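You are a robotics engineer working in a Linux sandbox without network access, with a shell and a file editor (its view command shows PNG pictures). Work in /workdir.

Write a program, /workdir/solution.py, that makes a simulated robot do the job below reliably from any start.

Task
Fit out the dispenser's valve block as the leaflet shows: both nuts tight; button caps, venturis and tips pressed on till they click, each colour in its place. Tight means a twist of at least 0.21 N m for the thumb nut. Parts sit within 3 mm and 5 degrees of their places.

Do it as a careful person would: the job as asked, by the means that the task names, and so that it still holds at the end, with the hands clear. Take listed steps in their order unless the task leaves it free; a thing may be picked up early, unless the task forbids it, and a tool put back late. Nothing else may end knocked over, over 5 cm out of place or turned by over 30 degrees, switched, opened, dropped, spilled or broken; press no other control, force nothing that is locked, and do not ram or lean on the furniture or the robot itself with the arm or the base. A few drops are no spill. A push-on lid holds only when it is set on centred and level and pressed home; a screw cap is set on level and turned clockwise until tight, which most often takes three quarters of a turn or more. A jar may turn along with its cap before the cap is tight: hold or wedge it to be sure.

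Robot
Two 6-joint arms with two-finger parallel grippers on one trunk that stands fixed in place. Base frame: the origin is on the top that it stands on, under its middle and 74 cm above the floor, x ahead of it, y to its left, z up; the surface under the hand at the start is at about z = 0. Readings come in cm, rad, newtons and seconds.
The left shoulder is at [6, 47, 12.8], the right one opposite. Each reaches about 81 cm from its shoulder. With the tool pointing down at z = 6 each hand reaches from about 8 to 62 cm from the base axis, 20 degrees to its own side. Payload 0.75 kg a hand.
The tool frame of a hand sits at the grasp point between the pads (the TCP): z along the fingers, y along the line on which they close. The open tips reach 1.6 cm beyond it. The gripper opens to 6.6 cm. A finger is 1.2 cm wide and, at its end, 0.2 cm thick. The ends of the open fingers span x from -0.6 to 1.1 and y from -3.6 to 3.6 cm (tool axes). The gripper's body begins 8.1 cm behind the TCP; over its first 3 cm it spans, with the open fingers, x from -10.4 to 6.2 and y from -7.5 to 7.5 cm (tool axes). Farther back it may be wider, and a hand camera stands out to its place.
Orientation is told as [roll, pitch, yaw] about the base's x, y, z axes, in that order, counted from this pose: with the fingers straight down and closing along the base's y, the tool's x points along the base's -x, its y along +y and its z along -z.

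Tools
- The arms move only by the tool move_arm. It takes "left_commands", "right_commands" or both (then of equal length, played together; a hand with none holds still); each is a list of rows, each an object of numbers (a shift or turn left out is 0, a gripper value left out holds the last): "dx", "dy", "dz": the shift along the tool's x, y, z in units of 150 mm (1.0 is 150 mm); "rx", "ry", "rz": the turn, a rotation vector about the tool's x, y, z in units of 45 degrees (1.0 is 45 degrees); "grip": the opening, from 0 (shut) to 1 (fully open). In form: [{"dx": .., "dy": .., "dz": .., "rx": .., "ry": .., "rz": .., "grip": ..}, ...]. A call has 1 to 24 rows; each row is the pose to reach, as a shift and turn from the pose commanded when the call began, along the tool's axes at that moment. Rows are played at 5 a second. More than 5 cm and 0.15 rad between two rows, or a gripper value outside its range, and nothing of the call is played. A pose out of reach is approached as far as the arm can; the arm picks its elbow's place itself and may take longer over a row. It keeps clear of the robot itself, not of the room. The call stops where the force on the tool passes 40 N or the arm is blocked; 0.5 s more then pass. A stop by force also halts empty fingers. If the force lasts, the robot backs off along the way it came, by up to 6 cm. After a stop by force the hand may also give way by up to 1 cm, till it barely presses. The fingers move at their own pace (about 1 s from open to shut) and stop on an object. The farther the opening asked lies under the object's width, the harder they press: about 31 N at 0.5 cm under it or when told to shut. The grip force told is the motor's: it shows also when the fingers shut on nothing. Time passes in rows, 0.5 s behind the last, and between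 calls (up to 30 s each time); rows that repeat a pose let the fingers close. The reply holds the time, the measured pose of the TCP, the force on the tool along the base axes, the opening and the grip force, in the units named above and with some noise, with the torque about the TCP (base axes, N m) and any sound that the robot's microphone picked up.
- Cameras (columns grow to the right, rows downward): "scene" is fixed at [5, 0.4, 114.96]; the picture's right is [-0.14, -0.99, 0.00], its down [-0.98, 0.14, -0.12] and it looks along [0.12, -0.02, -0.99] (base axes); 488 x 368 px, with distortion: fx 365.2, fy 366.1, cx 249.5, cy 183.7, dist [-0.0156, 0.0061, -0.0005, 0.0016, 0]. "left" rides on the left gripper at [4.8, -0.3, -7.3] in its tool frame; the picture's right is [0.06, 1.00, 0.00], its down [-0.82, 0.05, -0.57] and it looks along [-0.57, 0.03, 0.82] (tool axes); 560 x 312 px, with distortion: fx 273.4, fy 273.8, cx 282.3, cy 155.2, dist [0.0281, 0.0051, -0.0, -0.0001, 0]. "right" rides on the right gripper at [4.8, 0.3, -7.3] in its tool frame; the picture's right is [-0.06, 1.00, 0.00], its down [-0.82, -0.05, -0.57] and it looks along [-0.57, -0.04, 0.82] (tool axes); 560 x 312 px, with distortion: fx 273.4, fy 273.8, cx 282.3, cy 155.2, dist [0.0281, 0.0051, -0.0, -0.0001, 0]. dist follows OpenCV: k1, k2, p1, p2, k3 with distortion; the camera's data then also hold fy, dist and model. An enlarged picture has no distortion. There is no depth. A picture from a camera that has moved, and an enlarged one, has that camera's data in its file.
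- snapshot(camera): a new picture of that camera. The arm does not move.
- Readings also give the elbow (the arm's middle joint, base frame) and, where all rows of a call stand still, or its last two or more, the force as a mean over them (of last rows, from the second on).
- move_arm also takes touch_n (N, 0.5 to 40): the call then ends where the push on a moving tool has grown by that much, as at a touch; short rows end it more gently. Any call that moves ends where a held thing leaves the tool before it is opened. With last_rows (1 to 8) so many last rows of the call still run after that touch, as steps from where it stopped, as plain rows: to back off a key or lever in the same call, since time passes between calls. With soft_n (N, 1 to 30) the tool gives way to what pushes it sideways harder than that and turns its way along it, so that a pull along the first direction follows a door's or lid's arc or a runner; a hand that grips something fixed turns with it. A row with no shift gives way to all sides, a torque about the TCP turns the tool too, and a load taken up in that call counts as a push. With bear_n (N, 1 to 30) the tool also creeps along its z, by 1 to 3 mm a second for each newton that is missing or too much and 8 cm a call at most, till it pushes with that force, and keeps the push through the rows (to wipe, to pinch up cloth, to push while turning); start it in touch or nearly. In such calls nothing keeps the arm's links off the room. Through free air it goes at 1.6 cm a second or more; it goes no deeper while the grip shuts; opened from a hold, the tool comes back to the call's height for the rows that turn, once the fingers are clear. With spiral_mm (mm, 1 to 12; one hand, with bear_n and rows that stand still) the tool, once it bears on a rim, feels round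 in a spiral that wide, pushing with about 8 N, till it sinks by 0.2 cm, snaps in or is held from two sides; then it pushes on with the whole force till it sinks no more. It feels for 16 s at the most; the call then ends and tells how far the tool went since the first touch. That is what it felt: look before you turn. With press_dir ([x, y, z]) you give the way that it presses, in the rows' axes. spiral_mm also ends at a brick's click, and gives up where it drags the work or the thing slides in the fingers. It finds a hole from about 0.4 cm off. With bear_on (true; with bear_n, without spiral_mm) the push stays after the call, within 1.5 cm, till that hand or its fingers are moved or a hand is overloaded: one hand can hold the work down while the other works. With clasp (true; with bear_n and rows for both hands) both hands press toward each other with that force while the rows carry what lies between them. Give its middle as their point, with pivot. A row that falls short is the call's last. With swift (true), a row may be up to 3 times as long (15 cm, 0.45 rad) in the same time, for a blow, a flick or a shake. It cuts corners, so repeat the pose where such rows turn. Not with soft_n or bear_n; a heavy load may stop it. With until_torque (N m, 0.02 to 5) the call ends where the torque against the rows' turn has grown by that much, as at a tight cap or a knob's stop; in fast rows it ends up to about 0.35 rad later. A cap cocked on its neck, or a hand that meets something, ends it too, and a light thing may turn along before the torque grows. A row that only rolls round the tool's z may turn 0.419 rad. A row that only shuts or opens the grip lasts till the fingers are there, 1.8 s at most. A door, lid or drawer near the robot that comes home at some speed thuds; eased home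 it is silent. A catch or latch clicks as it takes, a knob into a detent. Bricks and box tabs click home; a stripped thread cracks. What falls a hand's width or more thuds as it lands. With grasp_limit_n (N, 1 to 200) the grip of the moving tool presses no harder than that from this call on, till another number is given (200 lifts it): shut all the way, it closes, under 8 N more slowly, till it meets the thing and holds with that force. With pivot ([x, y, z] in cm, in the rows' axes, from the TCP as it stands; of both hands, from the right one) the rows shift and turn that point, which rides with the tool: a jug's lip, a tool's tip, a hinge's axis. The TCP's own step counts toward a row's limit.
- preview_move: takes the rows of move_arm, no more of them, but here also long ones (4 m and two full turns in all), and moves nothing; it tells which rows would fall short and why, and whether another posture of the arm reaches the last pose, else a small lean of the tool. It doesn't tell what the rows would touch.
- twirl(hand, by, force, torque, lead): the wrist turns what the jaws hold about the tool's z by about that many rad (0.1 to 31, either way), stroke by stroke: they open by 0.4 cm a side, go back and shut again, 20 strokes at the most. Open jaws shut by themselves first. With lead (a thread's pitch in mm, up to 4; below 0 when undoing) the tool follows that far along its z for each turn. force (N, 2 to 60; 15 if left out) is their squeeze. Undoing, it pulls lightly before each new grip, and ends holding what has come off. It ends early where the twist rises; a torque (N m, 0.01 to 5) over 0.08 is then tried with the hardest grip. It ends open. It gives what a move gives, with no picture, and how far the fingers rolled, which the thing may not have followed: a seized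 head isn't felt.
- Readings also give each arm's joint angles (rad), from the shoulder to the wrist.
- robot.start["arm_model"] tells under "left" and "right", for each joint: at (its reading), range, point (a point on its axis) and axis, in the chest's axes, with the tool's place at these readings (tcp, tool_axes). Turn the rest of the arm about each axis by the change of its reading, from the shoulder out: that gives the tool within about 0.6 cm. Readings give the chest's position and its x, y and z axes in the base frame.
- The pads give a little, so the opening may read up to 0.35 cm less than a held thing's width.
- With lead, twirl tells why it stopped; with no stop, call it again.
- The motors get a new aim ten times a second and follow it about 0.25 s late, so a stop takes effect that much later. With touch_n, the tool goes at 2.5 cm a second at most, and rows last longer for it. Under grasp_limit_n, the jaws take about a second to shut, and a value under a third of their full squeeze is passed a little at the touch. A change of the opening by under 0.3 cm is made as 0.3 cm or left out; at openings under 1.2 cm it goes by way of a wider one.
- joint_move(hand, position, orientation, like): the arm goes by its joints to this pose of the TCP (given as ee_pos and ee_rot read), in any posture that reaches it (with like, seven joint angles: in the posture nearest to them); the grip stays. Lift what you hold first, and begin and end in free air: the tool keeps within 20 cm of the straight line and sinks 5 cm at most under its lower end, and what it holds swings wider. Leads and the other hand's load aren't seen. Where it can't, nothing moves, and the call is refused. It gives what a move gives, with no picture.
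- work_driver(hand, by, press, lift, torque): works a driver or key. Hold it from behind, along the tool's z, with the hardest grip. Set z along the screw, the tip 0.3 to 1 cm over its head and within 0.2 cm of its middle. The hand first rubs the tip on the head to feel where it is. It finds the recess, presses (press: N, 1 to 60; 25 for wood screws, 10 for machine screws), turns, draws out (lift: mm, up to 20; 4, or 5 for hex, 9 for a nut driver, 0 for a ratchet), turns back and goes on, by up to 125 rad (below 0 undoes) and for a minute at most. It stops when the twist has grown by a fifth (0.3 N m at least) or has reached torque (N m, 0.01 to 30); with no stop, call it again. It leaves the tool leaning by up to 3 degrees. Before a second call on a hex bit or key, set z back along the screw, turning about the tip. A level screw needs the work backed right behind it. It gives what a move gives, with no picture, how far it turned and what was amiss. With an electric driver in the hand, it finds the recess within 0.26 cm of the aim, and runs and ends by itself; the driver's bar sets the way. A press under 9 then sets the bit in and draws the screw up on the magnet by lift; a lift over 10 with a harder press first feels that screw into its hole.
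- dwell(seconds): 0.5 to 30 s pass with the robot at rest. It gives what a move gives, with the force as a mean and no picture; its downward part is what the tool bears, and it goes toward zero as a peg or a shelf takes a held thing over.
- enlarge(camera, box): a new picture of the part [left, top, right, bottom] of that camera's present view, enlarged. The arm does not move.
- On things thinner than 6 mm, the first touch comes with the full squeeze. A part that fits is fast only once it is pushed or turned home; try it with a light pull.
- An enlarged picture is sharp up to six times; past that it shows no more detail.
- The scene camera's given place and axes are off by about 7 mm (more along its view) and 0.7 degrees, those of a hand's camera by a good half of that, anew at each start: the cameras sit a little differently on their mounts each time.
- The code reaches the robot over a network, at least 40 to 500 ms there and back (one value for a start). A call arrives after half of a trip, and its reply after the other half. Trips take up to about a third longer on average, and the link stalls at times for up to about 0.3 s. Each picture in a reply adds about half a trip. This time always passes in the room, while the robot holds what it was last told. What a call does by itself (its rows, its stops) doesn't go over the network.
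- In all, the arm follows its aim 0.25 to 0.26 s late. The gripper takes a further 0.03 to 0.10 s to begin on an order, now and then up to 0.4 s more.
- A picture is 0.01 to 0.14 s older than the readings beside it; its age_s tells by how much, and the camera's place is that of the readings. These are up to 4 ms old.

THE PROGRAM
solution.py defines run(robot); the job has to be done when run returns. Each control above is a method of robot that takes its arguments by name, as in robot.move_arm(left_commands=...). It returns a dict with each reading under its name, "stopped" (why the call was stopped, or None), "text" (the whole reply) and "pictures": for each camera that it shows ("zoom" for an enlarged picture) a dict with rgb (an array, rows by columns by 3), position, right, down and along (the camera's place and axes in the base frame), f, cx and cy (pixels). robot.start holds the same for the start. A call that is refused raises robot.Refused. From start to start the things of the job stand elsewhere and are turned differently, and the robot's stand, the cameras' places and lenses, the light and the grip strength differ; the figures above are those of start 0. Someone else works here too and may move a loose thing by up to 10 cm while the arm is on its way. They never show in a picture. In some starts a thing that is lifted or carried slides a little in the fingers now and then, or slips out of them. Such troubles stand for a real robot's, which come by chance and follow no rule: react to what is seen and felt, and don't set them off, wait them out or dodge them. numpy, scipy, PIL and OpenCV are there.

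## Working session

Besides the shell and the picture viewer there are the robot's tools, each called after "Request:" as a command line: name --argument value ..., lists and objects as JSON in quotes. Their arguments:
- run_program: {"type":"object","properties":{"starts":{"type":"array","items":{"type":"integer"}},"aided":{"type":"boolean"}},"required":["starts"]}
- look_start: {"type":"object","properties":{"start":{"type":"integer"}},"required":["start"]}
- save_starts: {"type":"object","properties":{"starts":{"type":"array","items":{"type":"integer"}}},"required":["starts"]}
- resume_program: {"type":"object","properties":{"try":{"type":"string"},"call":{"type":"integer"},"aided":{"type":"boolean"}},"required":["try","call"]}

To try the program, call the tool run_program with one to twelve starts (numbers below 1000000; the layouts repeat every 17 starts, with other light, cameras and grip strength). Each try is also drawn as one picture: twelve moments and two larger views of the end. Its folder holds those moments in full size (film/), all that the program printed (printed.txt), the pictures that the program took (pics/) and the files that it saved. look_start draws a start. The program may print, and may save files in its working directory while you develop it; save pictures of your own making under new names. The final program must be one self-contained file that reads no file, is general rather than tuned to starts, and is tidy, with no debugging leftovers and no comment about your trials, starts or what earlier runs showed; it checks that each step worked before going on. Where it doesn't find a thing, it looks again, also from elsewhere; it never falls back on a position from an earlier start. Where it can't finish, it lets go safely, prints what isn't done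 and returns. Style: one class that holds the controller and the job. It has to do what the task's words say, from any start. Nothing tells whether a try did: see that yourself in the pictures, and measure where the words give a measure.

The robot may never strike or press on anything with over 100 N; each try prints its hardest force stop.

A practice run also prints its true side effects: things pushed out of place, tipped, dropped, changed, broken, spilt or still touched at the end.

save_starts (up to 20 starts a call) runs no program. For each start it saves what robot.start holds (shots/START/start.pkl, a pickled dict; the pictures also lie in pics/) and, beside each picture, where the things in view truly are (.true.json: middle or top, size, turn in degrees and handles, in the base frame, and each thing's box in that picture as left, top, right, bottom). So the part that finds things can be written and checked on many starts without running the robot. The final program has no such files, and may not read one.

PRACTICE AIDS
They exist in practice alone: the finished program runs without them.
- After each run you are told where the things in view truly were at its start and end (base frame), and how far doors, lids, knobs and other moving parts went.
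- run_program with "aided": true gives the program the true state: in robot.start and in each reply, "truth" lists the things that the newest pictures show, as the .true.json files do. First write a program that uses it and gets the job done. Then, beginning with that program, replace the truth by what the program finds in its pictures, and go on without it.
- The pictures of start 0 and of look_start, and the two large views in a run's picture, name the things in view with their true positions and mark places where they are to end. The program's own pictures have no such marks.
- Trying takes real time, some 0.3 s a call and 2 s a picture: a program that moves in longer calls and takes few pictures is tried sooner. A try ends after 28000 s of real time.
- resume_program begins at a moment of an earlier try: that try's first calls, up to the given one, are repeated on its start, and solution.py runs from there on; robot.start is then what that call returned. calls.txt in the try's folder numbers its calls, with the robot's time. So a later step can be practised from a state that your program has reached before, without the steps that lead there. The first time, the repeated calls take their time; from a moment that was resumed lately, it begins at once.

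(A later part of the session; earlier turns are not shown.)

```bash
cd /workdir && cat dev/parts/30_see.py
```

```text
    # ---------------------------------------------------------------- seeing

    def shoot(self, hand, box=(0, 0) + PICTURE):
        """An undistorted picture, with the readings that belong to it."""
        picture = self.call('enlarge', camera=hand, box=[float(v) for v in box])['pictures']['zoom']
        shot = SimpleNamespace(hand=hand, rgb=picture['rgb'], f=picture['f'], width=self.width(hand),
                               centre=np.array([picture['cx'], picture['cy']]),
                               reading=self.joints(hand) - self.offset[hand])
        return self.develop(shot)

    def zoom(self, hand, point, times=2.0):
        """An enlarged picture round a point."""
        camera = SimpleNamespace(camera=self.tool(hand) @ self.mount[hand], **self.lens[hand])
        half = np.array(PICTURE) / 2 / times
        centre = np.clip(project(camera, [point])[0], half, PICTURE - half)
        return self.shoot(hand, np.r_[centre - half, centre + half])

    def develop(self, shot):
        """Give a picture its true camera pose and mark the pixels that the fingers leave free."""
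        shot.tool = forward(shot.hand, shot.reading + self.offset[shot.hand])
        shot.camera = shot.tool @ self.mount[shot.hand]
        shot.tone = cv2.GaussianBlur(shot.rgb.astype(np.float32), (0, 0), 0.8)
        shot.free = self.past_fingers(shot)
        return shot

    @staticmethod
    def past_fingers(shot):
        mask = np.ones(PICTURE[::-1], np.uint8)
        for side in (1, -1):
            corners = apply(shot.tool, finger(shot.width, side, np.array([1.63, -4.0, -4.8])))
            hull = cv2.convexHull(project(shot, corners).round().astype(np.int32))
            cv2.fillPoly(mask, [hull], 0)
            cv2.polylines(mask, [hull], True, 0, int(shot.f / 60) + 3)
        return mask > 0

    @staticmethod
    def edges(shot, form, frame, others=(), spacing=5):
        """The edge points of a shape that the picture should show: places, pixels and normals."""
        eye = shot.camera[:3, 3]
        local_eye = apply(inverse(frame), [eye])[0]
        local, ways = outline(form, local_eye, spacing * norm(local_eye) / shot.f)
        points = apply(frame, local)
        pixels = project(shot, points)
        seen = ((pixels > 3) & (pixels < np.subtract(PICTURE, 4))).all(1)
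        seen &= apply(inverse(shot.camera), points)[:, 2] > 2
        seen[seen] = shot.free[pixels[seen, 1].astype(int), pixels[seen, 0].astype(int)]
        for body, place in [(form, frame), *others]:
            back = inverse(place)
            seen[seen] = ~hidden(body, apply(back, points[seen]), apply(back, [eye])[0])
        along = project(shot, points[seen] + 0.01 * ways[seen] @ frame[:3, :3].T) - pixels[seen]
        normals = along[:, ::-1] * (1, -1) / (norm(along)[:, None] + 1e-12)
        return points[seen], pixels[seen], normals

    @staticmethod
    def nearest_edge(shot, pixels, normals, scale):
        """How far along each normal the likeliest edge lies, and how clear it is (0 to 1)."""
        reach = int(2 * scale) + 2
        steps = np.arange(-reach - 1, reach + 2)
        strip = 0
        for aside in (-1.5, 0, 1.5):
            at = (pixels + aside * normals[:, ::-1] * (1, -1))[:, None] + normals[:, None] * steps[:, None]
            strip = strip + cv2.remap(shot.tone, at.astype(np.float32), None, cv2.INTER_LINEAR,
                                      borderMode=cv2.BORDER_REPLICATE) / 3
        slope = norm(strip[:, 2:] - strip[:, :-2]) / (strip.mean((1, 2))[:, None] + 20)
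        before, here, after, steps = slope[:, :-2], slope[:, 1:-1], slope[:, 2:], steps[2:-2]
        merit = ((here > before) & (here >= after)) * here / (here + 0.15)
        pick = np.arange(len(slope)), (merit * np.exp(-(steps / scale) ** 2 / 2.9)).argmax(1)
        before, here, after = before[pick], here[pick], after[pick]
        offset = steps[pick[1]] + (before - after) / np.minimum(2 * (before - 2 * here + after), -1e-6)
        found = merit[pick] > 0
        return np.where(found, offset, 0), found * here ** 2 / (here ** 2 + 0.04 ** 2)

    def fit(self, shots, form, frame, spread, axes=None, scales=(5, 3.5, 2.5, 1.7, 1.2, 1), others=()):
        """Move a shape till its edges lie on those of the pictures.  `spread` tells how far it may
        shift along and turn about `axes`; the score is the share of its edges that were found."""
        axes = pose(frame[:3, 3]) if axes is None else axes
        state, prior = np.zeros(6), np.diag(1 / np.square(spread))
        result = SimpleNamespace(frame=frame, score=0.0, count=0, information=prior)
        for scale in scales:
            rows = []
            for shot in shots:
                points, pixels, normals = self.edges(shot, form, result.frame, others)
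                if len(points):
                    seen = apply(inverse(shot.camera), points)
                    pull = np.c_[normals, -(normals * seen[:, :2]).sum(1) / seen[:, 2]]
                    pull = pull * shot.f / seen[:, 2:] @ shot.camera[:3, :3].T @ axes[:3, :3]
                    lever = apply(inverse(axes), points) - state[:3]
                    rows.append(np.c_[pull, np.cross(lever, pull),
                                      np.transpose(self.nearest_edge(shot, pixels, normals, scale))])
            if sum(map(len, rows)) < 12:
                return result
            slopes, offsets, clear = np.split(np.vstack(rows), [6, 7], axis=1)
            step = np.zeros(6)
            for _ in range(6):
                misses = offsets - slopes @ step[:, None]
                weighted = slopes * clear / (1 + (2 * misses / scale) ** 2) ** 2 / scale ** 2
                information = weighted.T @ slopes + prior
                step = np.linalg.solve(information, weighted.T @ offsets[:, 0] - prior @ state)
            state = twist(pose(state[:3] + step[:3], step[3:]) @ pose(turn=state[3:]))
            result = SimpleNamespace(frame=axes @ pose(state[:3], state[3:]) @ inverse(axes) @ frame,
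                                     score=np.mean(clear * (np.abs(misses) < scale)),
                                     count=len(slopes), information=information)
        return result

    @staticmethod
    def from_above(shot, image, corner, size, cell, height):
        """Lay a picture onto a level grid (rows along y, columns along x); unseen cells are 0."""
        grid = pose((*corner, height)) @ np.diag([cell, cell, 1, 1])
        lens = np.array([[shot.f, 0, shot.centre[0]], [0, shot.f, shot.centre[1]], [0, 0, 1]])
        warp = lens @ (inverse(shot.camera) @ grid)[:3, [0, 1, 3]]
        flat = cv2.warpPerspective(np.float32(image), warp, size,
                                   flags=cv2.INTER_LINEAR | cv2.WARP_INVERSE_MAP)
        columns, rows = np.meshgrid(np.arange(size[0]), np.arange(size[1]))
        flat[warp[2, 0] * columns + warp[2, 1] * rows + warp[2, 2] < 2] = 0
        return flat

    def search(self, shots, form, guess, level, span, turns=(0,), rises=(0,)):
        """Likely poses of a large shape, up to `span` from a guess, by the run of its edges."""
        cell, half = 0.15, 150
        slack = int(span / cell)
        corner, size = guess[:2, 3] - (half + slack) * cell, (2 * (half + slack),) * 2
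        field, views = 0, 0
        for shot in shots:
            tone = self.from_above(shot, np.log(shot.tone + 20), corner, size, cell, level)
            free = self.from_above(shot, shot.free, corner, size, cell, level)
            free = (cv2.erode(free, np.ones((5, 5))) > 0.99)[..., None]
            gx, gy = (cv2.Sobel(tone, cv2.CV_32F, *order) / 4 for order in ((1, 0), (0, 1)))
            xx, xy, yy = (cv2.transform(a * b, np.ones((1, 3))) for a, b in ((gx, gx), (gx, gy), (gy, gy)))
            field = field + np.dstack([xx - yy, 2 * xy]) * free / (xx + yy + 0.08 ** 2)[..., None]
            views = views + free
        field = cv2.GaussianBlur(np.float32(field / np.maximum(views, 1)), (0, 0), 1.5)
        eye, found = shots[0].camera[:3, 3] if len(shots) == 1 else guess[:3, 3] + (0, 0, 1000), []
        for turn, rise in itertools.product(turns, rises):
            frame = lifted(guess, rise) @ spin(2, turn)
            local_eye = apply(inverse(frame), [eye])[0]
            local, ways = outline(form, local_eye, 0.4)
            seen = ~hidden(form, local, local_eye)
            flat = [eye[:2] + (points - eye)[:, :2] * (level - eye[2]) / (points - eye)[:, 2:]
                    for points in (apply(frame, local[seen] + k * ways[seen]) for k in (0, 0.01))]
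            angle = 2 * np.arctan2(*(flat[1] - flat[0]).T[::-1])
            cells = np.clip(((flat[0] - guess[:2, 3]) / cell).round().astype(int) + half, 0, 2 * half - 1)
            pattern = np.zeros((2 * half, 2 * half, 2), np.float32)
            pattern[cells[:, 1], cells[:, 0]] = -np.c_[np.cos(angle), np.sin(angle)]
            match = cv2.matchTemplate(field, pattern, cv2.TM_CCORR)
            for _ in range(3):
                _, best, _, at = cv2.minMaxLoc(match)
                found.append((best, pose((*(np.array(at) - slack) * cell, 0)) @ frame))
                cv2.circle(match, at, int(2 / cell), 0, -1)
        return [frame for _, frame in sorted(found, key=lambda item: -item[0])]

    # ---------------------------------------------------------------- calibration

    def find_block(self, shot, guess, span, turns=(0,), rises=(0,), tries=2):
        """The block's pose as this picture alone gives it."""
        guesses = self.search([shot], BLOCK, guess, BLOCK_HEIGHT + 1, span, turns, rises)[:tries]
        fits = [self.fit([shot], BLOCK, frame, (3, 3, 3, 0.1, 0.1, 0.1), scales=(6, 4, 3, 2, 1.5, 1, 1))
                for frame in guesses]
        return max(fits, key=lambda found: (found.score - 0.5) * found.count)

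    def note(self, shot, found):
        """Keep a sighting of the block: its pose in the camera's frame and how sure that is."""
        lever = np.eye(6)
        lever[:3, 3:] = np.cross(np.eye(3), shot.camera[:3, 3] - found.frame[:3, 3]).T
        doubt = lever @ np.linalg.inv(found.information) @ lever.T * 2
        doubt += np.diag(np.square([0.03, 0.03, 0.03, 0.001, 0.001, 0.001]))
        self.sightings.append((shot.hand, shot.reading, inverse(found.frame) @ shot.camera,
                               np.linalg.inv(np.linalg.cholesky(doubt))))

    def calibrate(self):
        """Joint offsets, camera mounts and the block's pose that explain all sightings best."""
        def unpack(x):
            return (pose((x[0], x[1], x[2]), (0, 0, x[3])), dict(zip(SIDE, x[4:16].reshape(2, 6))),
                    {hand: self.given[hand] @ pose(*part)
                     for hand, part in zip(SIDE, x[16:].reshape(2, 2, 3))})

        def misses(x):
            block, offset, mount = unpack(x)
            out = [(x - usual) / spread]
            for hand in {sighting[0] for sighting in self.sightings}:
                readings, seen, whiten = map(np.array, zip(*[
                    sighting[1:] for sighting in self.sightings if sighting[0] == hand]))
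                seen, meant = block @ seen, forward(hand, readings + offset[hand]) @ mount[hand]
                miss = np.c_[(meant - seen)[:, :3, 3], twist(meant @ inverse(seen))[:, 3:]]
                miss = np.einsum('nij,nj->ni', whiten, miss)
                out.append((miss / (1 + (norm(miss)[:, None] / 6) ** 2) ** 0.25).ravel())
            return np.concatenate(out)

        usual = np.r_[self.block[:2, 3], BLOCK_HEIGHT, twist(self.block)[5], np.zeros(24)]
        spread = np.r_[50, 50, 0.1, 1, [0.012, 0.012, 0.012, 0.04, 0.04, 0.04] * 2,
                       [0.4, 0.4, 0.4, 0.007, 0.007, 0.007] * 2]
        self.block, self.offset, self.mount = unpack(least_squares(misses, usual, x_scale=spread).x)

    def sight_block(self, hand, view, guess, *search, least=0.65):
        """Look for the block from a tool pose, and learn from what shows."""
        if view is None or not self.travel(hand, view.tool, exact=True):
            return None
        shot = self.shoot(hand)
        found = self.find_block(shot, guess, *search)
        return (shot, found) if found.score > least and found.count > 200 else None

    def locate_block(self):
        """Look over the middle of the table till the block shows."""
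        for hand, place in (('right', (26, 0)), ('right', (18, -6)), ('left', (24, 8)),
                            ('right', (34, -10)), ('left', (34, 12))):
            self.make_way(hand)
            view = self.vantage(hand, np.array([*place, 4.0]), 32, lengthwise=(0, 1, 0))
            seen = self.sight_block(hand, view, pose((*place, BLOCK_HEIGHT)), 18,
                                    np.arange(-0.42, 0.43, 0.06), (-1.2, 0, 1.2), 8)
            if seen:
                self.block = pose((*seen[1].frame[:2, 3], BLOCK_HEIGHT), (0, 0, twist(seen[1].frame)[5]))
                return True
        return False

    def learn(self, hand):
        """Look at the block from many sides, to learn where it is and how this arm truly stands."""
        side, count = SIDE[hand], 0
        self.make_way(hand)
        views = ((0, 31, 0, None), (0, 33, 0.2, 0), (4, 22, 0.25, -0.4), (6, 19, 0.3, -1), (6, 17, 0.4, -2),
                 (2, 18, 0.7, -1.4), (-4, 19, 0.6, -1.3), (8, 17, 0.7, -0.3), (9, 17, 0.4, 0.7),
                 (9, 18, 0.3, 2.0), (10, 17, 0.5, 3.1), (9, 15, 0.05, 0.5))
        for along, distance, slant, bearing in views:
            if count and distance > 30:
                continue
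            point = apply(self.block, [(-2, along * side, 1)])[0]
            view = self.vantage(hand, point, distance, slant, bearing and bearing * side,
                                None if count else self.block[:3, 1])
            search = (((9, (-0.06, 0, 0.06), (-1.2, 0, 1.2), 8), (3, (-0.05, 0, 0.05), (-0.7, 0.7), 3), (2,))
                      [min(count, 1) + (count > 4)])
            seen = self.sight_block(hand, view, self.block, *search)
            if seen:
                self.note(*seen)
                self.calibrate()
                self.balance(self.develop(seen[0]))
                count += 1
        return count >= 6

    def sweep(self, hand, cells, distance, slant):
        """Pictures from above that between them show these points of the table."""
        shots, left = [], np.ones(len(cells), bool)
        near = norm(cells[:, None] - cells[None]) < distance / 2.9
        while left.any():
            self.make_way(hand)
            way = norm(cells - self.tool(hand)[:3, 3])
            best = np.argmax(np.where(left, (near & left).sum(1) - 0.25 * way, -np.inf))
            view = self.vantage(hand, cells[near[best] & left].mean(0), distance, slant)
            left[best] = False
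            if view and self.travel(hand, view.tool, True, OPEN):
                shots.append(self.shoot(hand))
                left &= ~self.shows(shots[-1], cells)
            else:
                left &= ~near[best]
        return shots

    def shows(self, shot, points):
        """Which of these points lie well inside a picture, seen steeply and past the block."""
        eye = shot.camera[:3, 3]
        inside = cv2.erode(shot.free.astype(np.uint8), np.ones((31, 31)), borderValue=0)
        column, row = cell_of(project(shot, points))
        steep = norm((points - eye)[:, :2]) < 1.0 * eye[2]
        local = apply(inverse(self.block), np.vstack([points, eye]))
        return (inside[row, column] > 0) & steep & ~hidden(BLOCK, local[:-1], local[-1])

    def make_way(self, hand):
        """Take the other arm to its own side."""
        other = OTHER[hand]
        if norm(self.tool(other)[:3, 3] - PARK[other][:3, 3]) > 3:
            self.travel(other, PARK[other])
```

```bash
cd /workdir && cat dev/parts/40_find.py dev/parts/45_close.py
```

```text
    # ---------------------------------------------------------------- finding the parts

    def balance(self, shot):
        """Take the block's top as grey, for this camera's colours."""
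        spots = [(x, y, 0) for x in (-8, -5.3, -1.6, 4.4) for y in (-13, -6.6, 0, 6.6, 13)]
        column, row = cell_of(project(shot, apply(self.block, spots)))
        samples = shot.tone[row, column]
        self.greys[shot.hand] += list(samples[shot.free[row, column] & (samples.max(1) < 245)])

    @staticmethod
    def covered(shot, solids):
        """The pixels that these obstacles take up."""
        groups = []
        for body in solids:
            points = np.maximum(surface(body), (-np.inf, -np.inf, 0))
            groups.append(project(shot, points[apply(inverse(shot.camera), points)[:, 2] > 1]))
        return fill(np.zeros(PICTURE[::-1], np.uint8), groups) > 0

    def sort_pixels(self, shot):
        """Mark the pixels that look onto the table or a board, and those of each colour."""
        grey = np.median([sample / sample.mean() for sample in self.greys[shot.hand]], 0)
        hue, saturation, value = cv2.split(cv2.cvtColor(np.float32(shot.tone / grey), cv2.COLOR_RGB2HSV))
        boards = [crate(frame, BOARD_BODY) for frame in self.boards]
        wood = self.covered(shot, [solid(lifted(body.frame, body.half[2]), body.half * (1, 1, 0))
                                   for body in boards])
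        shot.open = shot.free & ~self.covered(shot, self.scenery() + bodies(self.those('loose', 'plate')))
        table = shot.open & ~self.covered(shot, boards)
        ratio = np.ones_like(shot.tone)
        for region in (table, shot.open & wood):
            if region.sum() > 50:
                usual = np.median(shot.tone[region], 0) + 1
                like = np.float32(region & (np.abs(np.log((shot.tone + 1) / usual)).max(2) < 0.35))
                window = (int(6 * shot.f / shot.camera[2, 3]),) * 2
                ground = ((cv2.blur(shot.tone * like[..., None], window) + 0.05 * usual)
                          / (cv2.blur(like, window)[..., None] + 0.05))
                ratio[region] = (shot.tone / ground)[region]
        warmth = np.clip(ratio[..., 0] / (ratio[..., 2] + 1e-3), 1, 1.3)
        shot.plain = table | shot.open & wood
        shot.masks, scale = {}, shot.f / shot.camera[2, 3]
        near_wood = cv2.dilate(np.uint8(self.covered(shot, boards)), disc(0.35 * scale)) > 0
        for colour, (centre, spread, least, most) in HUES.items():
            off = np.abs((hue - centre + 180) % 360 - 180)
            core = (off < spread) & (saturation > least) & (saturation <= most) & (value * saturation > 12)
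            rim = (off < spread + 5) & (saturation > (0.4 if colour == 'blue' else 0.6 * least))
            rim &= ~(near_wood & (np.abs(hue - 32) < 14)) & (value * saturation > 10)
            core = cv2.morphologyEx(np.uint8(core), cv2.MORPH_OPEN, disc(0.12 * scale))
            shot.masks[colour] = (core | cv2.dilate(core, disc(0.5 * scale)) & rim) > 0
        shot.masks['rings'] = (np.abs((hue + 180) % 360 - 183) < 16) & (saturation > 0.2)
        shot.masks['pale'] = (ratio.max(2) > 1.2) & (saturation < 0.24) & (ratio.min(2) > 0.9)
        shot.masks['black'] = (np.where(wood, ratio[..., 0], ratio[..., 2] / warmth ** 1.5) < 0.5) & (
            value * saturation < 0.3 * value + 5)

    def evidence(self, shot, colour):
        """1 where a part of this colour shows, -1 where none does, 0 where none could."""
        if not hasattr(shot, 'masks'):
            self.sort_pixels(shot)
            shot.evidence = {}
        if colour not in shot.evidence:
            scale = shot.f / shot.camera[2, 3]
            mask = np.uint8(shot.masks[colour] & (shot.open if colour in HUES else shot.plain))
            mask = cv2.morphologyEx(mask, cv2.MORPH_OPEN, disc(0.08 * scale))
            if colour == 'black':
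                mask |= cv2.dilate(mask, disc(1.1 * scale)) & shot.masks['rings'] & shot.plain
            mask = cv2.morphologyEx(mask, cv2.MORPH_CLOSE, disc(0.2 * scale))
            for contour in cv2.findContours(mask, cv2.RETR_LIST, cv2.CHAIN_APPROX_SIMPLE)[0]:
                if cv2.contourArea(contour) < 9 * scale ** 2:
                    cv2.fillPoly(mask, [contour], 1)
            shot.evidence[colour] = np.float32(np.where(mask, 1, -1.0 * shot.plain))
        return shot.evidence[colour]

    def match(self, shot, part, frame, reach):
        """Slide a part's silhouette over the evidence by up to `reach` pixels.  Gives its pose, how
        well the picture agrees with it (up to 1), and the share of it that could show."""
        groups = hulls(shot, FACES[part.kind], frame)
        size = np.ptp(groups.reshape(-1, 2), axis=0)
        if size.max() > 600:
            return frame, 0.0, 0.0
        border = 0.12 * size.min() + 2
        low = np.floor(groups.min((0, 1)) - border - 1).astype(int)
        width, height = (size + 2 * border + 4).astype(int)
        inside = fill(np.zeros((height, width), np.uint8), groups - low)
        around = cv2.dilate(inside, disc(border)) - inside
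        move = np.float32([[1, 0, reach - low[0]], [0, 1, reach - low[1]]])
        patch = cv2.warpAffine(self.evidence(shot, part.colour), move, (width + 2 * reach, height + 2 * reach))
        gain = cv2.matchTemplate(patch, np.float32(inside) - 0.3 * np.float32(around), cv2.TM_CCORR)
        column, row = cv2.minMaxLoc(gain)[3]
        patch = patch[row:row + height, column:column + width]
        hit, miss = ((patch == sign)[inside > 0].sum() for sign in (1, -1))
        spill, shown = (patch == 1)[around > 0].sum(), (hit + miss) / (inside.sum() + 1)
        centre = middle(part.kind, frame)
        pixel = project(shot, [centre])[0] + (column - reach, row - reach)
        frame = pose(on_level(shot, pixel, centre[2]) - centre) @ frame
        return frame, hit / (hit + miss + spill + 1) * self.marked(shot, part.kind, frame), shown

    @staticmethod
    def marked(shot, kind, frame):
        """1 if a venturi's red rings or a nut's brass bush show where they should, down to 0.5."""
        if kind not in MARKS:
            return 1.0
        points = np.vstack([circle(*ring) for ring in MARKS[kind]])
        points = points[~hidden(FORMS[kind], points, apply(inverse(frame), [shot.camera[:3, 3]])[0])]
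        column, row = cell_of(project(shot, apply(frame, points)))
        red, _, blue = shot.tone[row, column][shot.free[row, column]].T
        return 0.5 + min(np.mean(red > 1.3 * blue + 8), 0.5) if len(red) > 3 else 0.75

    def levels(self, place, doubt=0.7):
        """The heights of what may lie under a place."""
        gap = gaps(np.r_[place[:2], -0.5], [crate(frame, np.multiply(BOARD_BODY, (1, 1, 0)) + [[0, 0, -9], [0, 0, 9]])
                                            for frame in self.boards])
        return [0.0] * bool(gap > -doubt) + [BOARD_BODY[1][2]] * bool(gap < doubt)

    def explain(self, shot, part, pixel, reach):
        """The resting poses in which a part might explain a blob, each with its merit."""
        found = []
        for level in (0.0, BOARD_BODY[1][2]):
            place = on_level(shot, pixel, level + 1) - (0, 0, 1)
            if level in self.levels(place, 1.2):
                for tilt, odds in zip((0, np.pi / 2, np.pi), STANCES[part.kind]):
                    for heading in np.arange(24 if tilt == np.pi / 2 else odds > 0) * np.pi / 12:
                        frame = resting(part.kind, place, tilt, heading)
                        frame, agreement, shown = self.match(shot, part, frame, reach)
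                        found.append((agreement * odds * shown ** 0.3, frame))
        return found

    def spot(self, shot, near=None, within=5.0):
        """The loose parts that a picture shows, if asked only those near a place."""
        found = []
        for colour in ('pale', 'black', *HUES):
            _, _, stats, centres = cv2.connectedComponentsWithStats(np.uint8(self.evidence(shot, colour) > 0))
            for (*_, width, height, area), pixel in zip(stats[1:], centres[1:]):
                place = on_level(shot, pixel, 1.0)
                ray = place - shot.camera[:3, 3]
                scale = shot.f / (ray @ shot.camera[:3, 2])
                if (not 1.0 < area / scale ** 2 < 45 or norm(ray[:2]) > -1.6 * ray[2] or not self.on_bench(place)
                        or near is not None and norm((place - near)[:2]) > within):
                    continue
                reach = int(max(0.6 * scale, (max(width, height) - 4 * scale) / 2))
                parts = [new_part(kind, colour) for kind in COLOURS if colour in COLOURS[kind]]
                for part in parts:
                    part.merit, part.frame = max(self.explain(shot, part, pixel, reach),
                                                 key=lambda item: item[0], default=(0, None))
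                found.append(max(parts, key=lambda part: part.merit))
        return [part for part in found if part.merit > 0.55]

    def on_bench(self, place):
        x, y, _ = apply(inverse(self.block), [place])[0]
        return place[0] > -4 and x < BENCH[0] - 2.5 and abs(y) < BENCH[1] - 2

    def gather(self, shots):
        """The loose parts that these pictures agree on, the surest first."""
        found = [part for shot in shots for part in self.spot(shot)]
        for part in found:
            votes = np.array([self.match(shot, part, part.frame, 3)[1:] for shot in shots
                              if norm((shot.camera - part.frame)[:2, 3]) < 1.6 * shot.camera[2, 3]] + [(0, 0)])
            part.merit = (votes[:, 0] @ votes[:, 1] ** 2 + 0.1 * part.merit) / (votes[:, 1] @ votes[:, 1] + 0.2)
            part.merit *= likelihood(part.kind, part.frame)
        kept = []
        for part in sorted(found, key=lambda part: -part.merit):
            if part.merit > 0.45 and gaps(centre_of(part), bodies(kept)) > 0.6 * RADIUS[part.kind]:
                kept.append(part)
        return kept

    def find_large(self, shots, form, guess, level):
        """The pose of a board, the plate or the leaflet, looked for round a guess."""
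        shots = [shot for shot in shots if self.shows(shot, apply(guess, np.outer((-12, 0, 12), (0, 1, 0)))).any()]
        guesses = self.search(shots, form, guess, level, 12, np.arange(-0.4, 0.41, 0.04))[:4] if shots else []
        fits = [self.fit(shots, form, frame, (2, 2, 0.05, 0.003, 0.003, 0.1), scales=(5, 3.5, 2.5, 2))
                for frame in guesses]
        best = max(fits, key=lambda found: found.score, default=None)
        return best.frame if best and best.score > 0.7 and best.count > 80 else None

    def find_fixtures(self, shots):
        """Look in these pictures for whichever of the boards, the leaflet and the plate is not known."""
        def beside(*place):
            return self.block @ pose(np.subtract(place, (0, 0, BLOCK_HEIGHT)))

        for side in SIDE.values():
            guess = beside(5.6, 32.4 * side, 0)
            if all(norm(frame[:3, 3] - guess[:3, 3]) > 20 for frame in self.boards):
                frame = self.find_large(shots, BOARD, guess, BOARD_BODY[1][2])
                self.boards += [] if frame is None else [frame]
        if self.leaflet is None:
            self.leaflet = self.find_large(shots, LEAFLET, beside(23, 0, 0), 0)
        for level in (REST_HEIGHT, 0):
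            if not self.those('loose', 'plate') + self.those('seated', 'plate'):
                frame = self.find_large(shots, PLATE, beside(13.5, 0, level), level + LENGTH['plate'])
                self.parts += [] if frame is None else [new_part('plate', 'slate', frame, 1.0)]
                self.rests = frame if self.rests is None and level else self.rests

    def table_cells(self, hand):
        """Points all over this arm's half of the bench."""
        cells = np.array([(x, y * SIDE[hand], 1.0) for x in np.arange(0, 67, 3) for y in np.arange(0, 62, 3)])
        easel = crate(self.block, ((24, -20, -5), (60, 20, 0)))
        return cells[(gaps(cells, self.scenery() + [easel]) > 0.5) & [self.on_bench(cell) for cell in cells]]

    def survey(self, distance=32, slant=0.1, place=(0, 0), radius=np.inf):
        """Look over the bench, or the part of it round a place, for all that stands and lies there."""
        shots = []
        for hand in sorted(SIDE, key=lambda hand: -abs(self.tool(hand)[1, 3] - PARK[hand][1, 3])):
            cells = self.table_cells(hand)
            shots += self.sweep(hand, cells[norm(cells[:, :2] - place[:2]) < radius], distance, slant)
        self.find_fixtures(shots)
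        self.revise(shots)

    # ---------------------------------------------------------------- looking closely

    def occluders(self, without=None):
        """The shapes that may hide something, each with its pose."""
        parts = [part for part in self.those('seated') + self.those('loose') if part is not without]
        return ([(BLOCK, self.block)] + [(BOARD, frame) for frame in self.boards]
                + [(FORMS[part.kind], part.frame) for part in parts])

    def close_ups(self, hand, part, frame):
        """A whole picture and, of a small part, an enlarged one."""
        shots = [self.shoot(hand)]
        return shots if part.kind == 'plate' else shots + [self.zoom(hand, middle(part.kind, frame), 1.7)]

    @staticmethod
    def pixels(shot, length):
        """About how many pixels a length on the table takes up."""
        return int(length * shot.f / shot.camera[2, 3])

    def settle(self, shots, part, frame, rises=(0, 0.3, -0.3)):
        """Refine the pose of a part that rests on something, whose height may be a little off."""
        best = None
        for rise in rises:
            found = self.fit(shots, FORMS[part.kind], lifted(frame, rise), (0.5, 0.5, 0.08, 0.01, 0.01, 0.2),
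                             pose(middle(part.kind, frame)), (8, 6, 4, 3, 2, 1.5), self.occluders(part))
            best = found if best is None or found.score > best.score + 0.05 else best
            if best.score > 0.82:
                break
        return best

    @staticmethod
    def wrong_way_round(shot, frame):
        """Whether the end of a cap that faces the camera belies its pose: only one end has a bore."""
        eye = apply(inverse(frame), [shot.camera[:3, 3]])[0]
        end = LENGTH['cap'] * (eye[2] > 0)
        if abs(eye[2] - end) < 0.35 * norm(eye - (0, 0, end)):
            return False
        tones = [np.median(shot.tone[tuple(cell_of(project(shot, apply(frame, circle(r, end))))[::-1])].max(1))
                 for r in (0.22, 0.7)]
        return (tones[0] < 0.8 * tones[1]) == (end > 0)

    def guesses(self, shot, part):
        """Poses from which to look for a part: as it is thought to be, and as else it might rest."""
        frames, found = [part.frame], []
        if part.kind != 'plate' and centre_of(part)[2] < BLOCK_HEIGHT:
            found = self.explain(shot, part, project(shot, [centre_of(part)])[0], self.pixels(shot, 0.8))
        for merit, frame in sorted(found, key=lambda item: -item[0]):
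            if merit > 0.7 * max(item[0] for item in found) and len(frames) < 4 and not any(
                    abs(frame[:3, 2] @ other[:3, 2]) > 0.9
                    and norm(middle(part.kind, frame) - middle(part.kind, other)) < 0.5 for other in frames):
                frames.append(frame)
        frames += [flipped(part.kind, frame, shot.camera[:3, 3]) for frame in frames]
        return [turned(part.kind, frame, angle) for frame in frames if likelihood(part.kind, frame)
                for angle in ((0, 0.15, -0.15) if lies(frame) else (0, 0.26, -0.26) if part.kind == 'nut' else (0,))]

    def identify(self, shots, part, least=0.68):
        """Refine the pose of a loose part, whichever way it rests; False if it doesn't show there."""
        def judge(guess):
            found = self.settle(shots, part, guess, (0,))
            sound = (found.count > 25 and likelihood(part.kind, guess)
                     and gaps(apply(found.frame, skin(part.kind)), boards).min() > -0.5)
            found.merit = found.score * self.marked(shots[0], part.kind, found.frame) if sound else 0
            return found

        boards, eye = [crate(frame, BOARD_BODY) for frame in self.boards], shots[0].camera[:3, 3]
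        guesses = self.guesses(shots[0], part)
        best = max(map(judge, guesses), key=lambda found: found.merit)
        for shift in circle(0.4, 0, 6):
            if best.merit < 0.75 and len(shots) > 1:
                best = max(best, *map(judge, pose(shift) @ guesses[:3]), key=lambda found: found.merit)
        best, other = sorted((best, judge(flipped(part.kind, best.frame, eye))), key=lambda found: -found.merit)
        if not best.merit or best.score < least:
            return False
        part.frame = (other if part.kind == 'cap' and self.wrong_way_round(shots[-1], best.frame) else best).frame
        return True

    def revise(self, shots):
        """Bring what is known of the small loose parts into line with new pictures."""
        for part in self.those('loose'):
            votes = [self.match(shot, part, part.frame, self.pixels(shot, 0.8))
                     for shot in shots if part.kind != 'plate' and self.shows(shot, [centre_of(part)])[0]]
            frame, part.agreement, _ = max((vote for vote in votes if vote[2] > 0.7), key=lambda vote: vote[1],
                                           default=(part.frame, np.inf, 0))
            if part.agreement < 0.35:
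                part.state = 'gone'
            elif norm((frame - part.frame)[:3, 3]) > 0.3:
                part.frame, part.examined = frame, False
        for new in self.gather(shots):
            rivals = [part for part in self.those('loose')
                      if gaps(centre_of(new), bodies([part])) < 0.6 * RADIUS[new.kind]]
            if (any(self.shows(shot, [centre_of(new)])[0] for shot in shots)
                    and all(getattr(part, 'agreement', np.inf) < new.merit - 0.05 for part in rivals)):
                for part in rivals:
                    part.state, new.doubts = 'gone', part.doubts
                self.parts.append(new)

    def viewpoint(self, part):
        """The hand and the vantage for a close look at a part.  Caps and nuts are seen at a slant, to
        tell which way up they are; a lying cap is seen from one end."""
        point, axis = centre_of(part), part.frame[:3, 2]
        if part.kind == 'plate':
            views = [(0.1, None, part.frame[:3, 0])]
        elif part.kind == 'cap' and lies(part.frame):
            views = [(0.8, np.arctan2(way[1], way[0])) for way in (axis, -axis)]
        else:
            views = [(0.55 if part.kind in ('cap', 'nut') and not lies(part.frame) else 0.25,)]
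        options, others = [], self.obstacles(part)
        for hand, farther in itertools.product(sorted(SIDE, key=lambda hand: norm(point - SHOULDER[hand])), (0, 4, 9)):
            if all(cost > 1 for cost, _, _ in options):
                distance = (27 if part.kind == 'plate' else 14) + farther
                found = [self.vantage(hand, point, distance, *view, past=others) for view in views]
                options += [(view.cost + 0.1 * farther, hand, view.tool) for view in found if view]
        return min(options, key=lambda option: option[0], default=(0, None, None))[1:]

    def examine(self, part):
        """Look at a loose part and its neighbours from near by, each time from elsewhere.  What doesn't
        show is doubted, and where the part has gone from its place the bench round it is searched."""
        point, (hand, tool) = centre_of(part), self.viewpoint(part)
        part.doubts += 1
        if hand:
            self.make_way(hand)
            if not self.travel(hand, tool, True, OPEN):
                part.doubts -= 0.7
                return
            self.tried[hand].append(tool)
            shots = self.close_ups(hand, part, part.frame)
            self.revise(shots[:1])
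            for near in self.those('loose'):
                away = norm((centre_of(near) - point)[:2])
                if near.kind == part.kind and away < 1.5:
                    near.examined = self.identify(shots, near, 0.68 if part.doubts < 2 else 0.6)
                    near.doubts = 0 if near.examined else part.doubts
                elif near.kind != 'plate' and away < 9 and self.shows(shots[0], [centre_of(near)])[0]:
                    if not near.examined and not self.identify(shots[:1], near, 0.6) and near.merit < 0.7:
                        near.state = 'gone'
        for near in self.those('loose'):
            near.state = 'gone' if near.doubts > 1 + (near.merit > 0.7) else 'loose'
        if part.state == 'gone' and self.lacking(part.kind, part.colour):
            self.survey(place=point, radius=13)

    def lacking(self, kind, colour):
        """Whether fewer such parts are known for sure than the job needs."""
        known = [part for part in self.parts if part.state != 'gone' and part.merit > 0.6
                 and (part.kind, part.colour) == (kind, colour)]
        return len(known) < COLOURS[kind].count(colour)

    def look_in_hand(self, hand):
        """See how the held part sits between the fingers; the pictures, or None if it doesn't show.
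        It is taken to sit much as before, unless it clearly fits better as having slid or turned."""
        part = self.held[hand]
        shots = self.close_ups(hand, part, self.tool(hand) @ part.in_hand)
        tool, eye, before = shots[0].tool, shots[0].camera[:3, 3], shots[0].tool @ part.in_hand
        pads = tool @ pose((PAD_X, 0, HOLDS[part.kind][1]))
        sight = pads @ spin(1, np.arctan2(*-apply(inverse(pads), [eye])[0, [0, 2]]))
        roll = 0.3 if part.kind == 'nut' else 0.02

        def attempt(shift, turn, depth, play):
            frame = sight @ pose((shift, 0, 0), (0, turn, 0)) @ inverse(sight) @ before
            return self.fit(shots, FORMS[part.kind], frame, (0.3, 0.1, depth, 0.02, play, roll), sight,
                            (12, 8, 6, 4, 3, 2, 1.5))

        best = attempt(0, 0, 0.05, 0.02)
        bar = best.score + 0.05
        for shift, turn in ((0, 0), (0.45, 0), (-0.45, 0), (0, 0.25), (0, -0.25), (0, 0.5), (0, -0.5), (0, 1), (0, -1)):
            if best.score < 0.8:
                found = attempt(shift, turn, 0.3, 0.15)
                if found.score > bar + 0.25 * abs(turn) * (found.score < 0.8):
                    best, bar = found, found.score + 0.02
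        if best.score < 0.5:
            return None
        across, _, depth = (middle(part.kind, best.frame) - middle(part.kind, before)) @ sight[:3, :3]
        slid = abs(depth) > 0.4 or abs(across) > 0.2 or part.kind == 'plate'
        ray = middle(part.kind, best.frame) - eye
        part.in_hand = inverse(tool) @ pose(-depth * ray / norm(ray) * (not slid)) @ best.frame
        return shots

    def block_here(self, shot):
        """The block's pose as this picture shows it."""
        part = self.held[shot.hand]
        others = self.occluders()[1:] + ([(FORMS[part.kind], shot.tool @ part.in_hand)] if part else [])
        found = self.fit([shot], BLOCK, self.block, (0.2, 0.2, 0.1, 0.004, 0.004, 0.004), pose(shot.tool[:3, 3]),
                         (6, 4, 3, 2, 1.5, 1), others)
        return found.frame if found.score > 0.45 else self.block
```

```bash
cd /workdir && cat dev/parts/50_plan.py dev/parts/60_hands.py
```

```text
    # ---------------------------------------------------------------- planning

    def seat(self, kind, index):
        """The pose of a part when it is in its place."""
        if kind == 'plate':
            return self.block @ pose((STUDS[0][0], 0, STUD[1][1]))
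        if kind == 'nut':
            return self.block @ pose((*STUDS[index], STUD[1][1] + PLATE_BODY[1][2]))
        if kind == 'cap':
            return self.block @ pose((0, COLUMNS[index], STEM[3][1]))
        x, _, _, top = SOCKETS[kind]
        return self.block @ pose((x, COLUMNS[index], top - ENTRY[kind]))

    def ease(self, hand, part, frames, holds, spans, solids, slack, berth=2.3):
        """For each pose of a part and each grip: the cost and the best tool pose, of all turns about
        the part's axis.  The fingers stand `slack` wider than the part."""
        turns = np.radians(np.arange(0, 1 if part.kind == 'plate' else 360, 15))
        tools = np.array(frames)[:, None, None] @ spin(2, turns) @ holds[:, None]
        lean, skew = np.arccos(np.clip(-tools[..., 2, 2], -1, 1)), np.abs(tools[..., 2, 1])
        cost = np.where((lean < 0.93) & (skew < 0.4), lean ** 2 + 4 * skew ** 2, np.inf)
        able = np.isfinite(cost)
        cost[able] += sum(self.strain(hand, lifted(tools[able], rise), spans[0] + slack, berth)
                          for rise in (0, 1.5))
        cost += (np.abs(holds[:, 2, 1]) > 0.5)[:, None] + 0.3 * np.abs(np.sin(4 * turns)) * (part.kind == 'nut')
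        for span in np.unique(spans):
            able = np.isfinite(cost) & (spans == span)[:, None]
            width = min(span + slack, OPEN)
            cost[able] += np.where(self.room(tools[able], width, solids, most=0.2) > 0.06, 0, np.inf)
            able &= np.isfinite(cost)
            cost[able] += 8 * (0.7 - self.room(lifted(tools[able], 0.6), width, solids, most=0.7)) ** 2
        turning = np.abs(backward(hand, tools[np.isfinite(cost)]) - self.joints(hand))
        cost[np.isfinite(cost)] += 0.05 * turning.max(1, initial=0)
        best = cost.argmin(2)[..., None]
        return np.take_along_axis(cost, best, 2)[..., 0], np.take_along_axis(tools, best[..., None, None], 2)[:, :, 0]

    def free_places(self, solids, towards):
        """A few places on the table with much room round them, on the way to a point."""
        cells = np.array([(x, y, 0.6) for x in np.arange(12, 54, 2) for y in np.arange(-36, 37, 2)])
        merit = gaps(cells, solids, 7.0) - 0.04 * norm(cells - towards)
        places = []
        while len(places) < 5 and merit.max() > 1.5:
            places.append(cells[merit.argmax()] * (1, 1, 0))
            merit[norm(cells - places[-1]) < 10] = 0
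        return places

    def way_out(self, tools, width, solids, slants):
        """For each tool pose: the clearest straight way up, of these slants, and how much room it lacks."""
        ways = np.multiply.outer(np.sin(slants), np.cross(tools[:, :3, 1], (0, 0, 1)))
        ways[..., 2] = np.cos(slants)[:, None]
        shifts = [ways * HOVER / 2] + [ways * HOVER + (0, 0, rise) for rise in (0, 1.5, 3)]
        room = self.room(pose(shifts) @ tools, width, solids, most=0.6)
        lack = np.where(room.min(0) > 0.06, ((0.6 - room) ** 2).sum(0), np.inf) + 0.1 * np.abs(slants)[:, None]
        return ways[lack.argmin(0), np.arange(len(tools))], lack.min(0)

    def ways_to_take(self, hand, part, holds, spans, solids):
        """The best way to take a part in each grip.  In a tight place the fingers open less or reach less
        deep; at the edge of the arm's reach they meet a lying part askew and turn it as they shut."""
        takes = [SimpleNamespace(cost=np.inf) for _ in holds]
        slants = np.array([0, 0.35, -0.35, 0.7, -0.7])[:5 if centre_of(part)[2] < BLOCK_HEIGHT else 1]
        shallow = pose((0, 0, max(HOLDS[part.kind][1] - 1.3, -0.3)))
        for extra, slack, back, turn in TAKES:
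            if extra > min(take.cost for take in takes) + 0.6 or turn and not lies(part.frame):
                break
            costs, tools = (rows[0] for rows in self.ease(hand, part, [turned(part.kind, part.frame, turn)],
                                                          holds @ shallow if back else holds, spans, solids, slack, -0.5))
            for span in np.unique(spans[np.isfinite(costs)]):
                able, opening = np.flatnonzero(np.isfinite(costs) & (spans == span)), min(span + slack, OPEN)
                for k, way, lack in zip(able, *self.way_out(tools[able], opening, solids, slants)):
                    take = SimpleNamespace(cost=costs[k] + 4 * lack + extra, tool=tools[k], opening=opening, way=way,
                                           turn=turn, span=span)
                    takes[k] = min(takes[k], take, key=lambda take: take.cost)
        return takes

    def stops(self, part, solids, towards):
        """Poses in which a part may be put down on its way."""
        if part.kind == 'plate':
            return [self.rests] if self.rests is not None else [part.frame]
        ways = [(0, 0)] + [(np.pi / 2, k * np.pi / 4) for k in range(8) if part.frame[2, 2] < 0.7]
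        return [resting(part.kind, place, *way) for place in self.free_places(solids, towards) for way in ways]

    def plan(self, part, seating=True):
        """The next move of a part: to a seat, or to a place on the table from which that is easier."""
        holds, spans = grips(part.kind)
        solids, places = self.obstacles(part), self.open_places(part.kind, part.colour)
        if part.state == 'held':
            holds, spans = np.concatenate([[inverse(part.in_hand)], holds]), np.r_[part.span, spans]
            start = {hand: [SimpleNamespace(cost=np.inf if k else 0) for k in range(len(holds))]
                     for hand in SIDE if self.held[hand] is part}
        else:
            start = {hand: self.ways_to_take(hand, part, holds, spans, solids) for hand in SIDE}
        slope = np.arccos(-holds[:, 2, 2].clip(-1, 1))
        fitting = np.where(slope < (0.08 if part.kind == 'nut' else 0.72), 0.5 * slope ** 2, np.inf)
        seats = [self.seat(part.kind, place) for place in places]
        ends = {hand: self.ease(hand, part, seats, holds, spans, solids, SLACKS[1]) for hand in SIDE}
        end = {hand: (ends[hand][0] + fitting).min(0) for hand in SIDE}

        def cheapest(hand, costs, frames, tools, places):
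            costs = costs + [take.cost for take in start[hand]]
            row, k = np.unravel_index(costs.argmin(), costs.shape)
            return SimpleNamespace(hand=hand, cost=costs[row, k], take=start[hand][k], goal=frames[row],
                                   put=tools[row, k], place=places[row] if places else None)

        moves = [cheapest(hand, ends[hand][0] + fitting, seats, ends[hand][1], places) for hand in start if seating]
        ideal = min(end[hand].min() for hand in SIDE)
        if all(move.cost >= ideal + DETOUR + 0.7 for move in moves) and not (
                part.kind == 'plate' and part.state == 'loose'):
            frames = self.stops(part, solids, np.mean(seats, 0)[:3, 3])
            stops = {hand: self.ease(hand, part, frames, holds, spans, solids, SLACKS[0]) for hand in SIDE}
            onward = np.full(len(frames), 30.0)
            for _ in range(3):
                after = {hand: np.minimum(end[hand], DETOUR + (stops[hand][0] + onward[:, None]).min(0))
                         for hand in SIDE}
                onward = np.minimum.reduce([onward] + [(stops[hand][0] + after[hand]).min(1) for hand in SIDE])
            moves += [cheapest(hand, DETOUR + stops[hand][0] + onward[:, None], frames, stops[hand][1], None)
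                      for hand in start]
        return min((move for move in moves if np.isfinite(move.cost)), key=lambda move: move.cost, default=None)

    def open_places(self, kind, colour=None):
        return [place for place, wanted in enumerate(COLOURS[kind])
                if (kind, place) not in self.done and colour in (None, wanted)]

    def within_reach(self, part, solids):
        """Whether either hand could take a part that lay among these obstacles."""
        return any(np.isfinite(take.cost) for hand in SIDE
                   for take in self.ways_to_take(hand, part, *grips(part.kind), solids))

    # ---------------------------------------------------------------- handling

    def holding(self, hand):
        """Whether the fingers still stand as far apart as the held part is wide."""
        return self.held[hand] is not None and abs(self.width(hand) - self.held[hand].span + 0.12) < 0.4

    def take(self, part, hand, take):
        """Pick a part up, unless it has gone from where it was seen."""
        tool, back, tips = take.tool, pose(HOVER * take.way), [(0, 0, 1)]
        self.make_way(hand)
        if not self.travel(hand, back @ tool, True, take.opening):
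            return
        part.examined = False
        self.tried[hand].append(tool)
        seen = self.settle(self.close_ups(hand, part, part.frame), part, part.frame)
        if seen.count > 20 and (seen.score < 0.45 or norm(middle(part.kind, seen.frame) - centre_of(part)) > 0.6):
            return
        if seen.score > 0.65:
            tool, part.frame = seen.frame @ inverse(part.frame) @ tool, seen.frame
        if self.room(tool, take.opening, self.obstacles(part), most=1.0) < 0.4 and take.way[2] < 1:
            self.nudge(hand, back @ tool, tips, 0.1)
        if self.glide(hand, tool) and (self.tool(hand) - tool)[2, 3] < 0.5:
            self.nudge(hand, tool, tips, 0.1)
            if self.miss(hand, tool, tips) < 0.25:
                self.grip(hand, 0)
                part.state, part.span, self.held[hand] = 'held', take.span, part
                part.in_hand = inverse(self.tool(hand)) @ turned(part.kind, part.frame, take.turn)
        if self.holding(hand):
            self.tried[hand].pop()
        else:
            part.state, self.held[hand] = 'loose', None
            self.grip(hand, take.opening)
        self.glide(hand, back @ tool, 0.6, False)

    def let_go(self, hand, opening, state):
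        """Take the push off the held part, open the fingers and lift them clear."""
        part, self.held[hand] = self.held[hand], None
        self.follow(hand, [self.joints(hand)], False)
        part.state, part.frame = state, self.tool(hand) @ part.in_hand
        self.grip(hand, opening)
        self.glide(hand, lifted(self.tool(hand), 4.0 if part.kind == 'venturi' else 3.0), 0.5)

    @staticmethod
    def aligned(part, tool, goal):
        """The tool pose next to this one that puts the held part on its goal."""
        if part.kind == 'plate':
            return goal @ inverse(part.in_hand)
        now = tool @ part.in_hand
        turn = Rotation.align_vectors([goal[:3, 2]], [now[:3, 2]])[0].as_rotvec()
        return pose(goal[:3, 3], turn) @ pose(-now[:3, 3]) @ tool

    def still_fits(self, part, move):
        """Whether the part lies in the fingers near enough to how the move was planned."""
        change = twist(inverse(move.put) @ self.aligned(part, move.put, move.goal))
        return norm(change[:3]) < 0.6 and norm(change[3:]) < (0.05 if part.kind == 'nut' else 0.1)

    def put_down(self, part, move):
        """Set the held part on the table, and look whether it stays so."""
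        hand = move.hand
        if not self.travel(hand, lifted(move.put, 1.0), True):
            return
        if self.look_in_hand(hand) and not self.still_fits(part, move):
            return
        tool = self.aligned(part, move.put, move.goal)
        if self.glide(hand, lifted(tool, -0.1), 0.1) and self.holding(hand):
            self.let_go(hand, part.span + SLACKS[0], 'loose')
            rested = tool @ part.in_hand if part.kind == 'nut' else move.goal
            part.frame = pose(centre_of(part) - middle(part.kind, rested)) @ rested
            seen = self.settle(self.close_ups(hand, part, part.frame), part, part.frame)
            part.frame = seen.frame if seen.score > 0.65 else part.frame
            part.examined, part.setbacks = seen.score > 0.65 and not part.setbacks, 0

    def line_up(self, part, move, shift):
        """Bring the held part just over its seat; gives the tool pose that would seat it."""
        hand, above, tool = move.hand, ENTRY[part.kind] + 0.3, None
        for _ in range(3):
            shots = self.holding(hand) and self.look_in_hand(hand)
            if not shots or not self.still_fits(part, move):
                return None
            goal = pose(shift) @ self.block_here(shots[0]) @ inverse(self.block) @ move.goal
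            tool = self.aligned(part, move.put, goal)
            points = apply(part.in_hand, [(0, y, 0) for _, y in STUDS] if part.kind == 'plate' else [(0, 0, 0)])
            if self.miss(hand, lifted(tool, above), points) < 0.085:
                break
            self.glide(hand, lifted(tool, above))
            self.nudge(hand, lifted(tool, above), points, 0.07)
        return tool

    def height(self, hand, tool):
        """How far the held part is above where this tool pose would have it."""
        return ((self.tool(hand) - tool) @ self.held[hand].in_hand)[2, 3]

    def beyond(self, hand, tool, force):
        """How far past a tool pose the soft joints have to aim to press the held part down with a force."""
        point = (tool @ self.held[hand].in_hand)[:3, 3]
        return 1.4 * GIVE * torques(hand, backward(hand, tool), point, (0, 0, -force))

    def push(self, hand, tool, force):
        return self.play(hand, [self.at_rest(hand, backward(hand, tool)) + self.beyond(hand, tool, force)] * 3)

    def stir(self, hand, tool):
        """Move the held part round in a small spiral under a light push, so that it slips off a rim."""
        angles = np.arange(20) * np.pi / 4
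        spiral = np.linspace(0.15, 0.4, 20)[:, None] * np.c_[np.cos(angles), np.sin(angles), 0 * angles]
        path = backward(hand, pose(np.vstack([spiral, (0, 0, 0)])) @ tool)
        return self.follow(hand, path + self.beyond(hand, tool, 3))

    def enter(self, part, hand, tool):
        """Lower the held part into its seat and press it home; False if it doesn't go."""
        rest = THREAD if part.kind == 'nut' else 0.0
        snaps, tool, entry = self.snaps, lifted(tool, rest), ENTRY[part.kind] - rest
        if not self.glide(hand, lifted(tool, max(entry - 0.9, -0.15)), 0.15):
            return False
        for _ in range(2):
            if self.height(hand, tool) > entry - 0.42 and not self.stir(hand, lifted(tool, entry - 0.3)):
                return False
        if self.height(hand, tool) > entry - 0.3 or entry > 1.2 and not self.glide(hand, tool, 0.15):
            return False
        if part.kind not in SNAPPING:
            return self.push(hand, tool, 4) and self.height(hand, tool) < 0.35
        for force in (6, 10, 14, 18, 22, 26):
            if self.snaps > snaps or not self.push(hand, tool, force):
                break
        return self.snaps > snaps

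    def insert(self, part, move):
        """Fit the held part in its place; if it won't go in, it is lifted off again."""
        hand, above = move.hand, ENTRY[part.kind] + 0.6
        if not self.travel(hand, lifted(move.put, above), True):
            return
        shift = 0.1 * circle(1, 0, 3)[part.setbacks % 3] * (part.setbacks > 1)
        tool = self.line_up(part, move, shift)
        if (tool is not None and self.enter(part, hand, tool) and (self.holding(hand) or part.kind in SNAPPING)
                and (part.kind != 'nut' or self.screw_down(hand, tool @ part.in_hand))):
            self.let_go(hand, part.span + SLACKS[part.kind != 'plate'], 'seated')
            self.confirm(part, move)
        else:
            part.setbacks += 1
            if tool is not None:
                self.glide(hand, lifted(self.tool(hand), above - self.height(hand, tool)), 0.3)

    def on_seat(self, hand, part, seat):
        """The pose in which a part shows on or over its seat."""
        shots = self.close_ups(hand, part, seat)
        seat = self.block_here(shots[0]) @ inverse(self.block) @ seat
        spread = (0.1, 0.1, 0.5, 0.03, 0.03, 0.3 if part.kind == 'nut' else 0.01)
        fits = [self.fit(shots, FORMS[part.kind], lifted(seat, rise) @ spin(2, turn), spread,
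                         others=self.occluders(part))
                for rise in (0, 0.6) for turn in ((0, 0.26, -0.26) if part.kind == 'nut' else (0,))]
        found = max(fits, key=lambda found: found.score)
        found.rise = apply(inverse(seat) @ found.frame, skin(part.kind) * (1, 1, 0))[:, 2].max()
        return found

    def confirm(self, part, move):
        """Look whether a part that was let go sits in its place."""
        found = self.on_seat(move.hand, part, move.goal)
        if part.state == 'seated' and (found.score > 0.45 and found.rise < 0.45 or part.kind in SNAPPING):
            part.frame = move.goal
            self.done.add((part.kind, move.place))
        else:
            part.state, part.frame, part.examined = 'loose', found.frame, False

    def regrip(self, hand, seat, rise, off_axis):
        """Open the fingers, roll them back lobe by lobe as far as the wrist goes, and take the nut anew."""
        part, sense = self.held[hand], -SIDE[hand]
        self.grip(hand, part.span + SLACKS[0])
        self.roll(hand, -LOBE * int((sense * self.joints(hand)[5] + 2.8) / LOBE), 15)
        part.in_hand = pose((off_axis, 0, sum(HOLDS['nut']) + 0.15), (0, np.pi, 0))
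        tool = self.aligned(part, self.tool(hand), pose(seat[:3, 3] + (0, 0, rise)))
        self.nudge(hand, tool, [(0, 0, 1)], 0.08)
        self.grip(hand, 0)

    def screw_down(self, hand, seat):
        """Run the nut down its stud, stroke by stroke, and when it is snug tighten it with the middle of
        the pads.  False if it turns on and on."""
        rise, snug, torques_left = THREAD, False, [TIGHT, 0.85 * TIGHT, 0.75 * TIGHT]
        while rise > -0.4 and torques_left:
            self.regrip(hand, seat, max(rise, 0), PAD_X * snug)
            if not self.holding(hand):
                break
            if snug and self.roll(hand, LOBE, 24, pivot=[PAD_X, 0, 0], until_torque=torques_left.pop(0)):
                return True
            sink = PITCH * 0.75
            snug = self.roll(hand, 6 * LOBE, 24, sink * (rise > 0), until_torque=SNUG) if not snug else False
            rise -= sink
        return False
```

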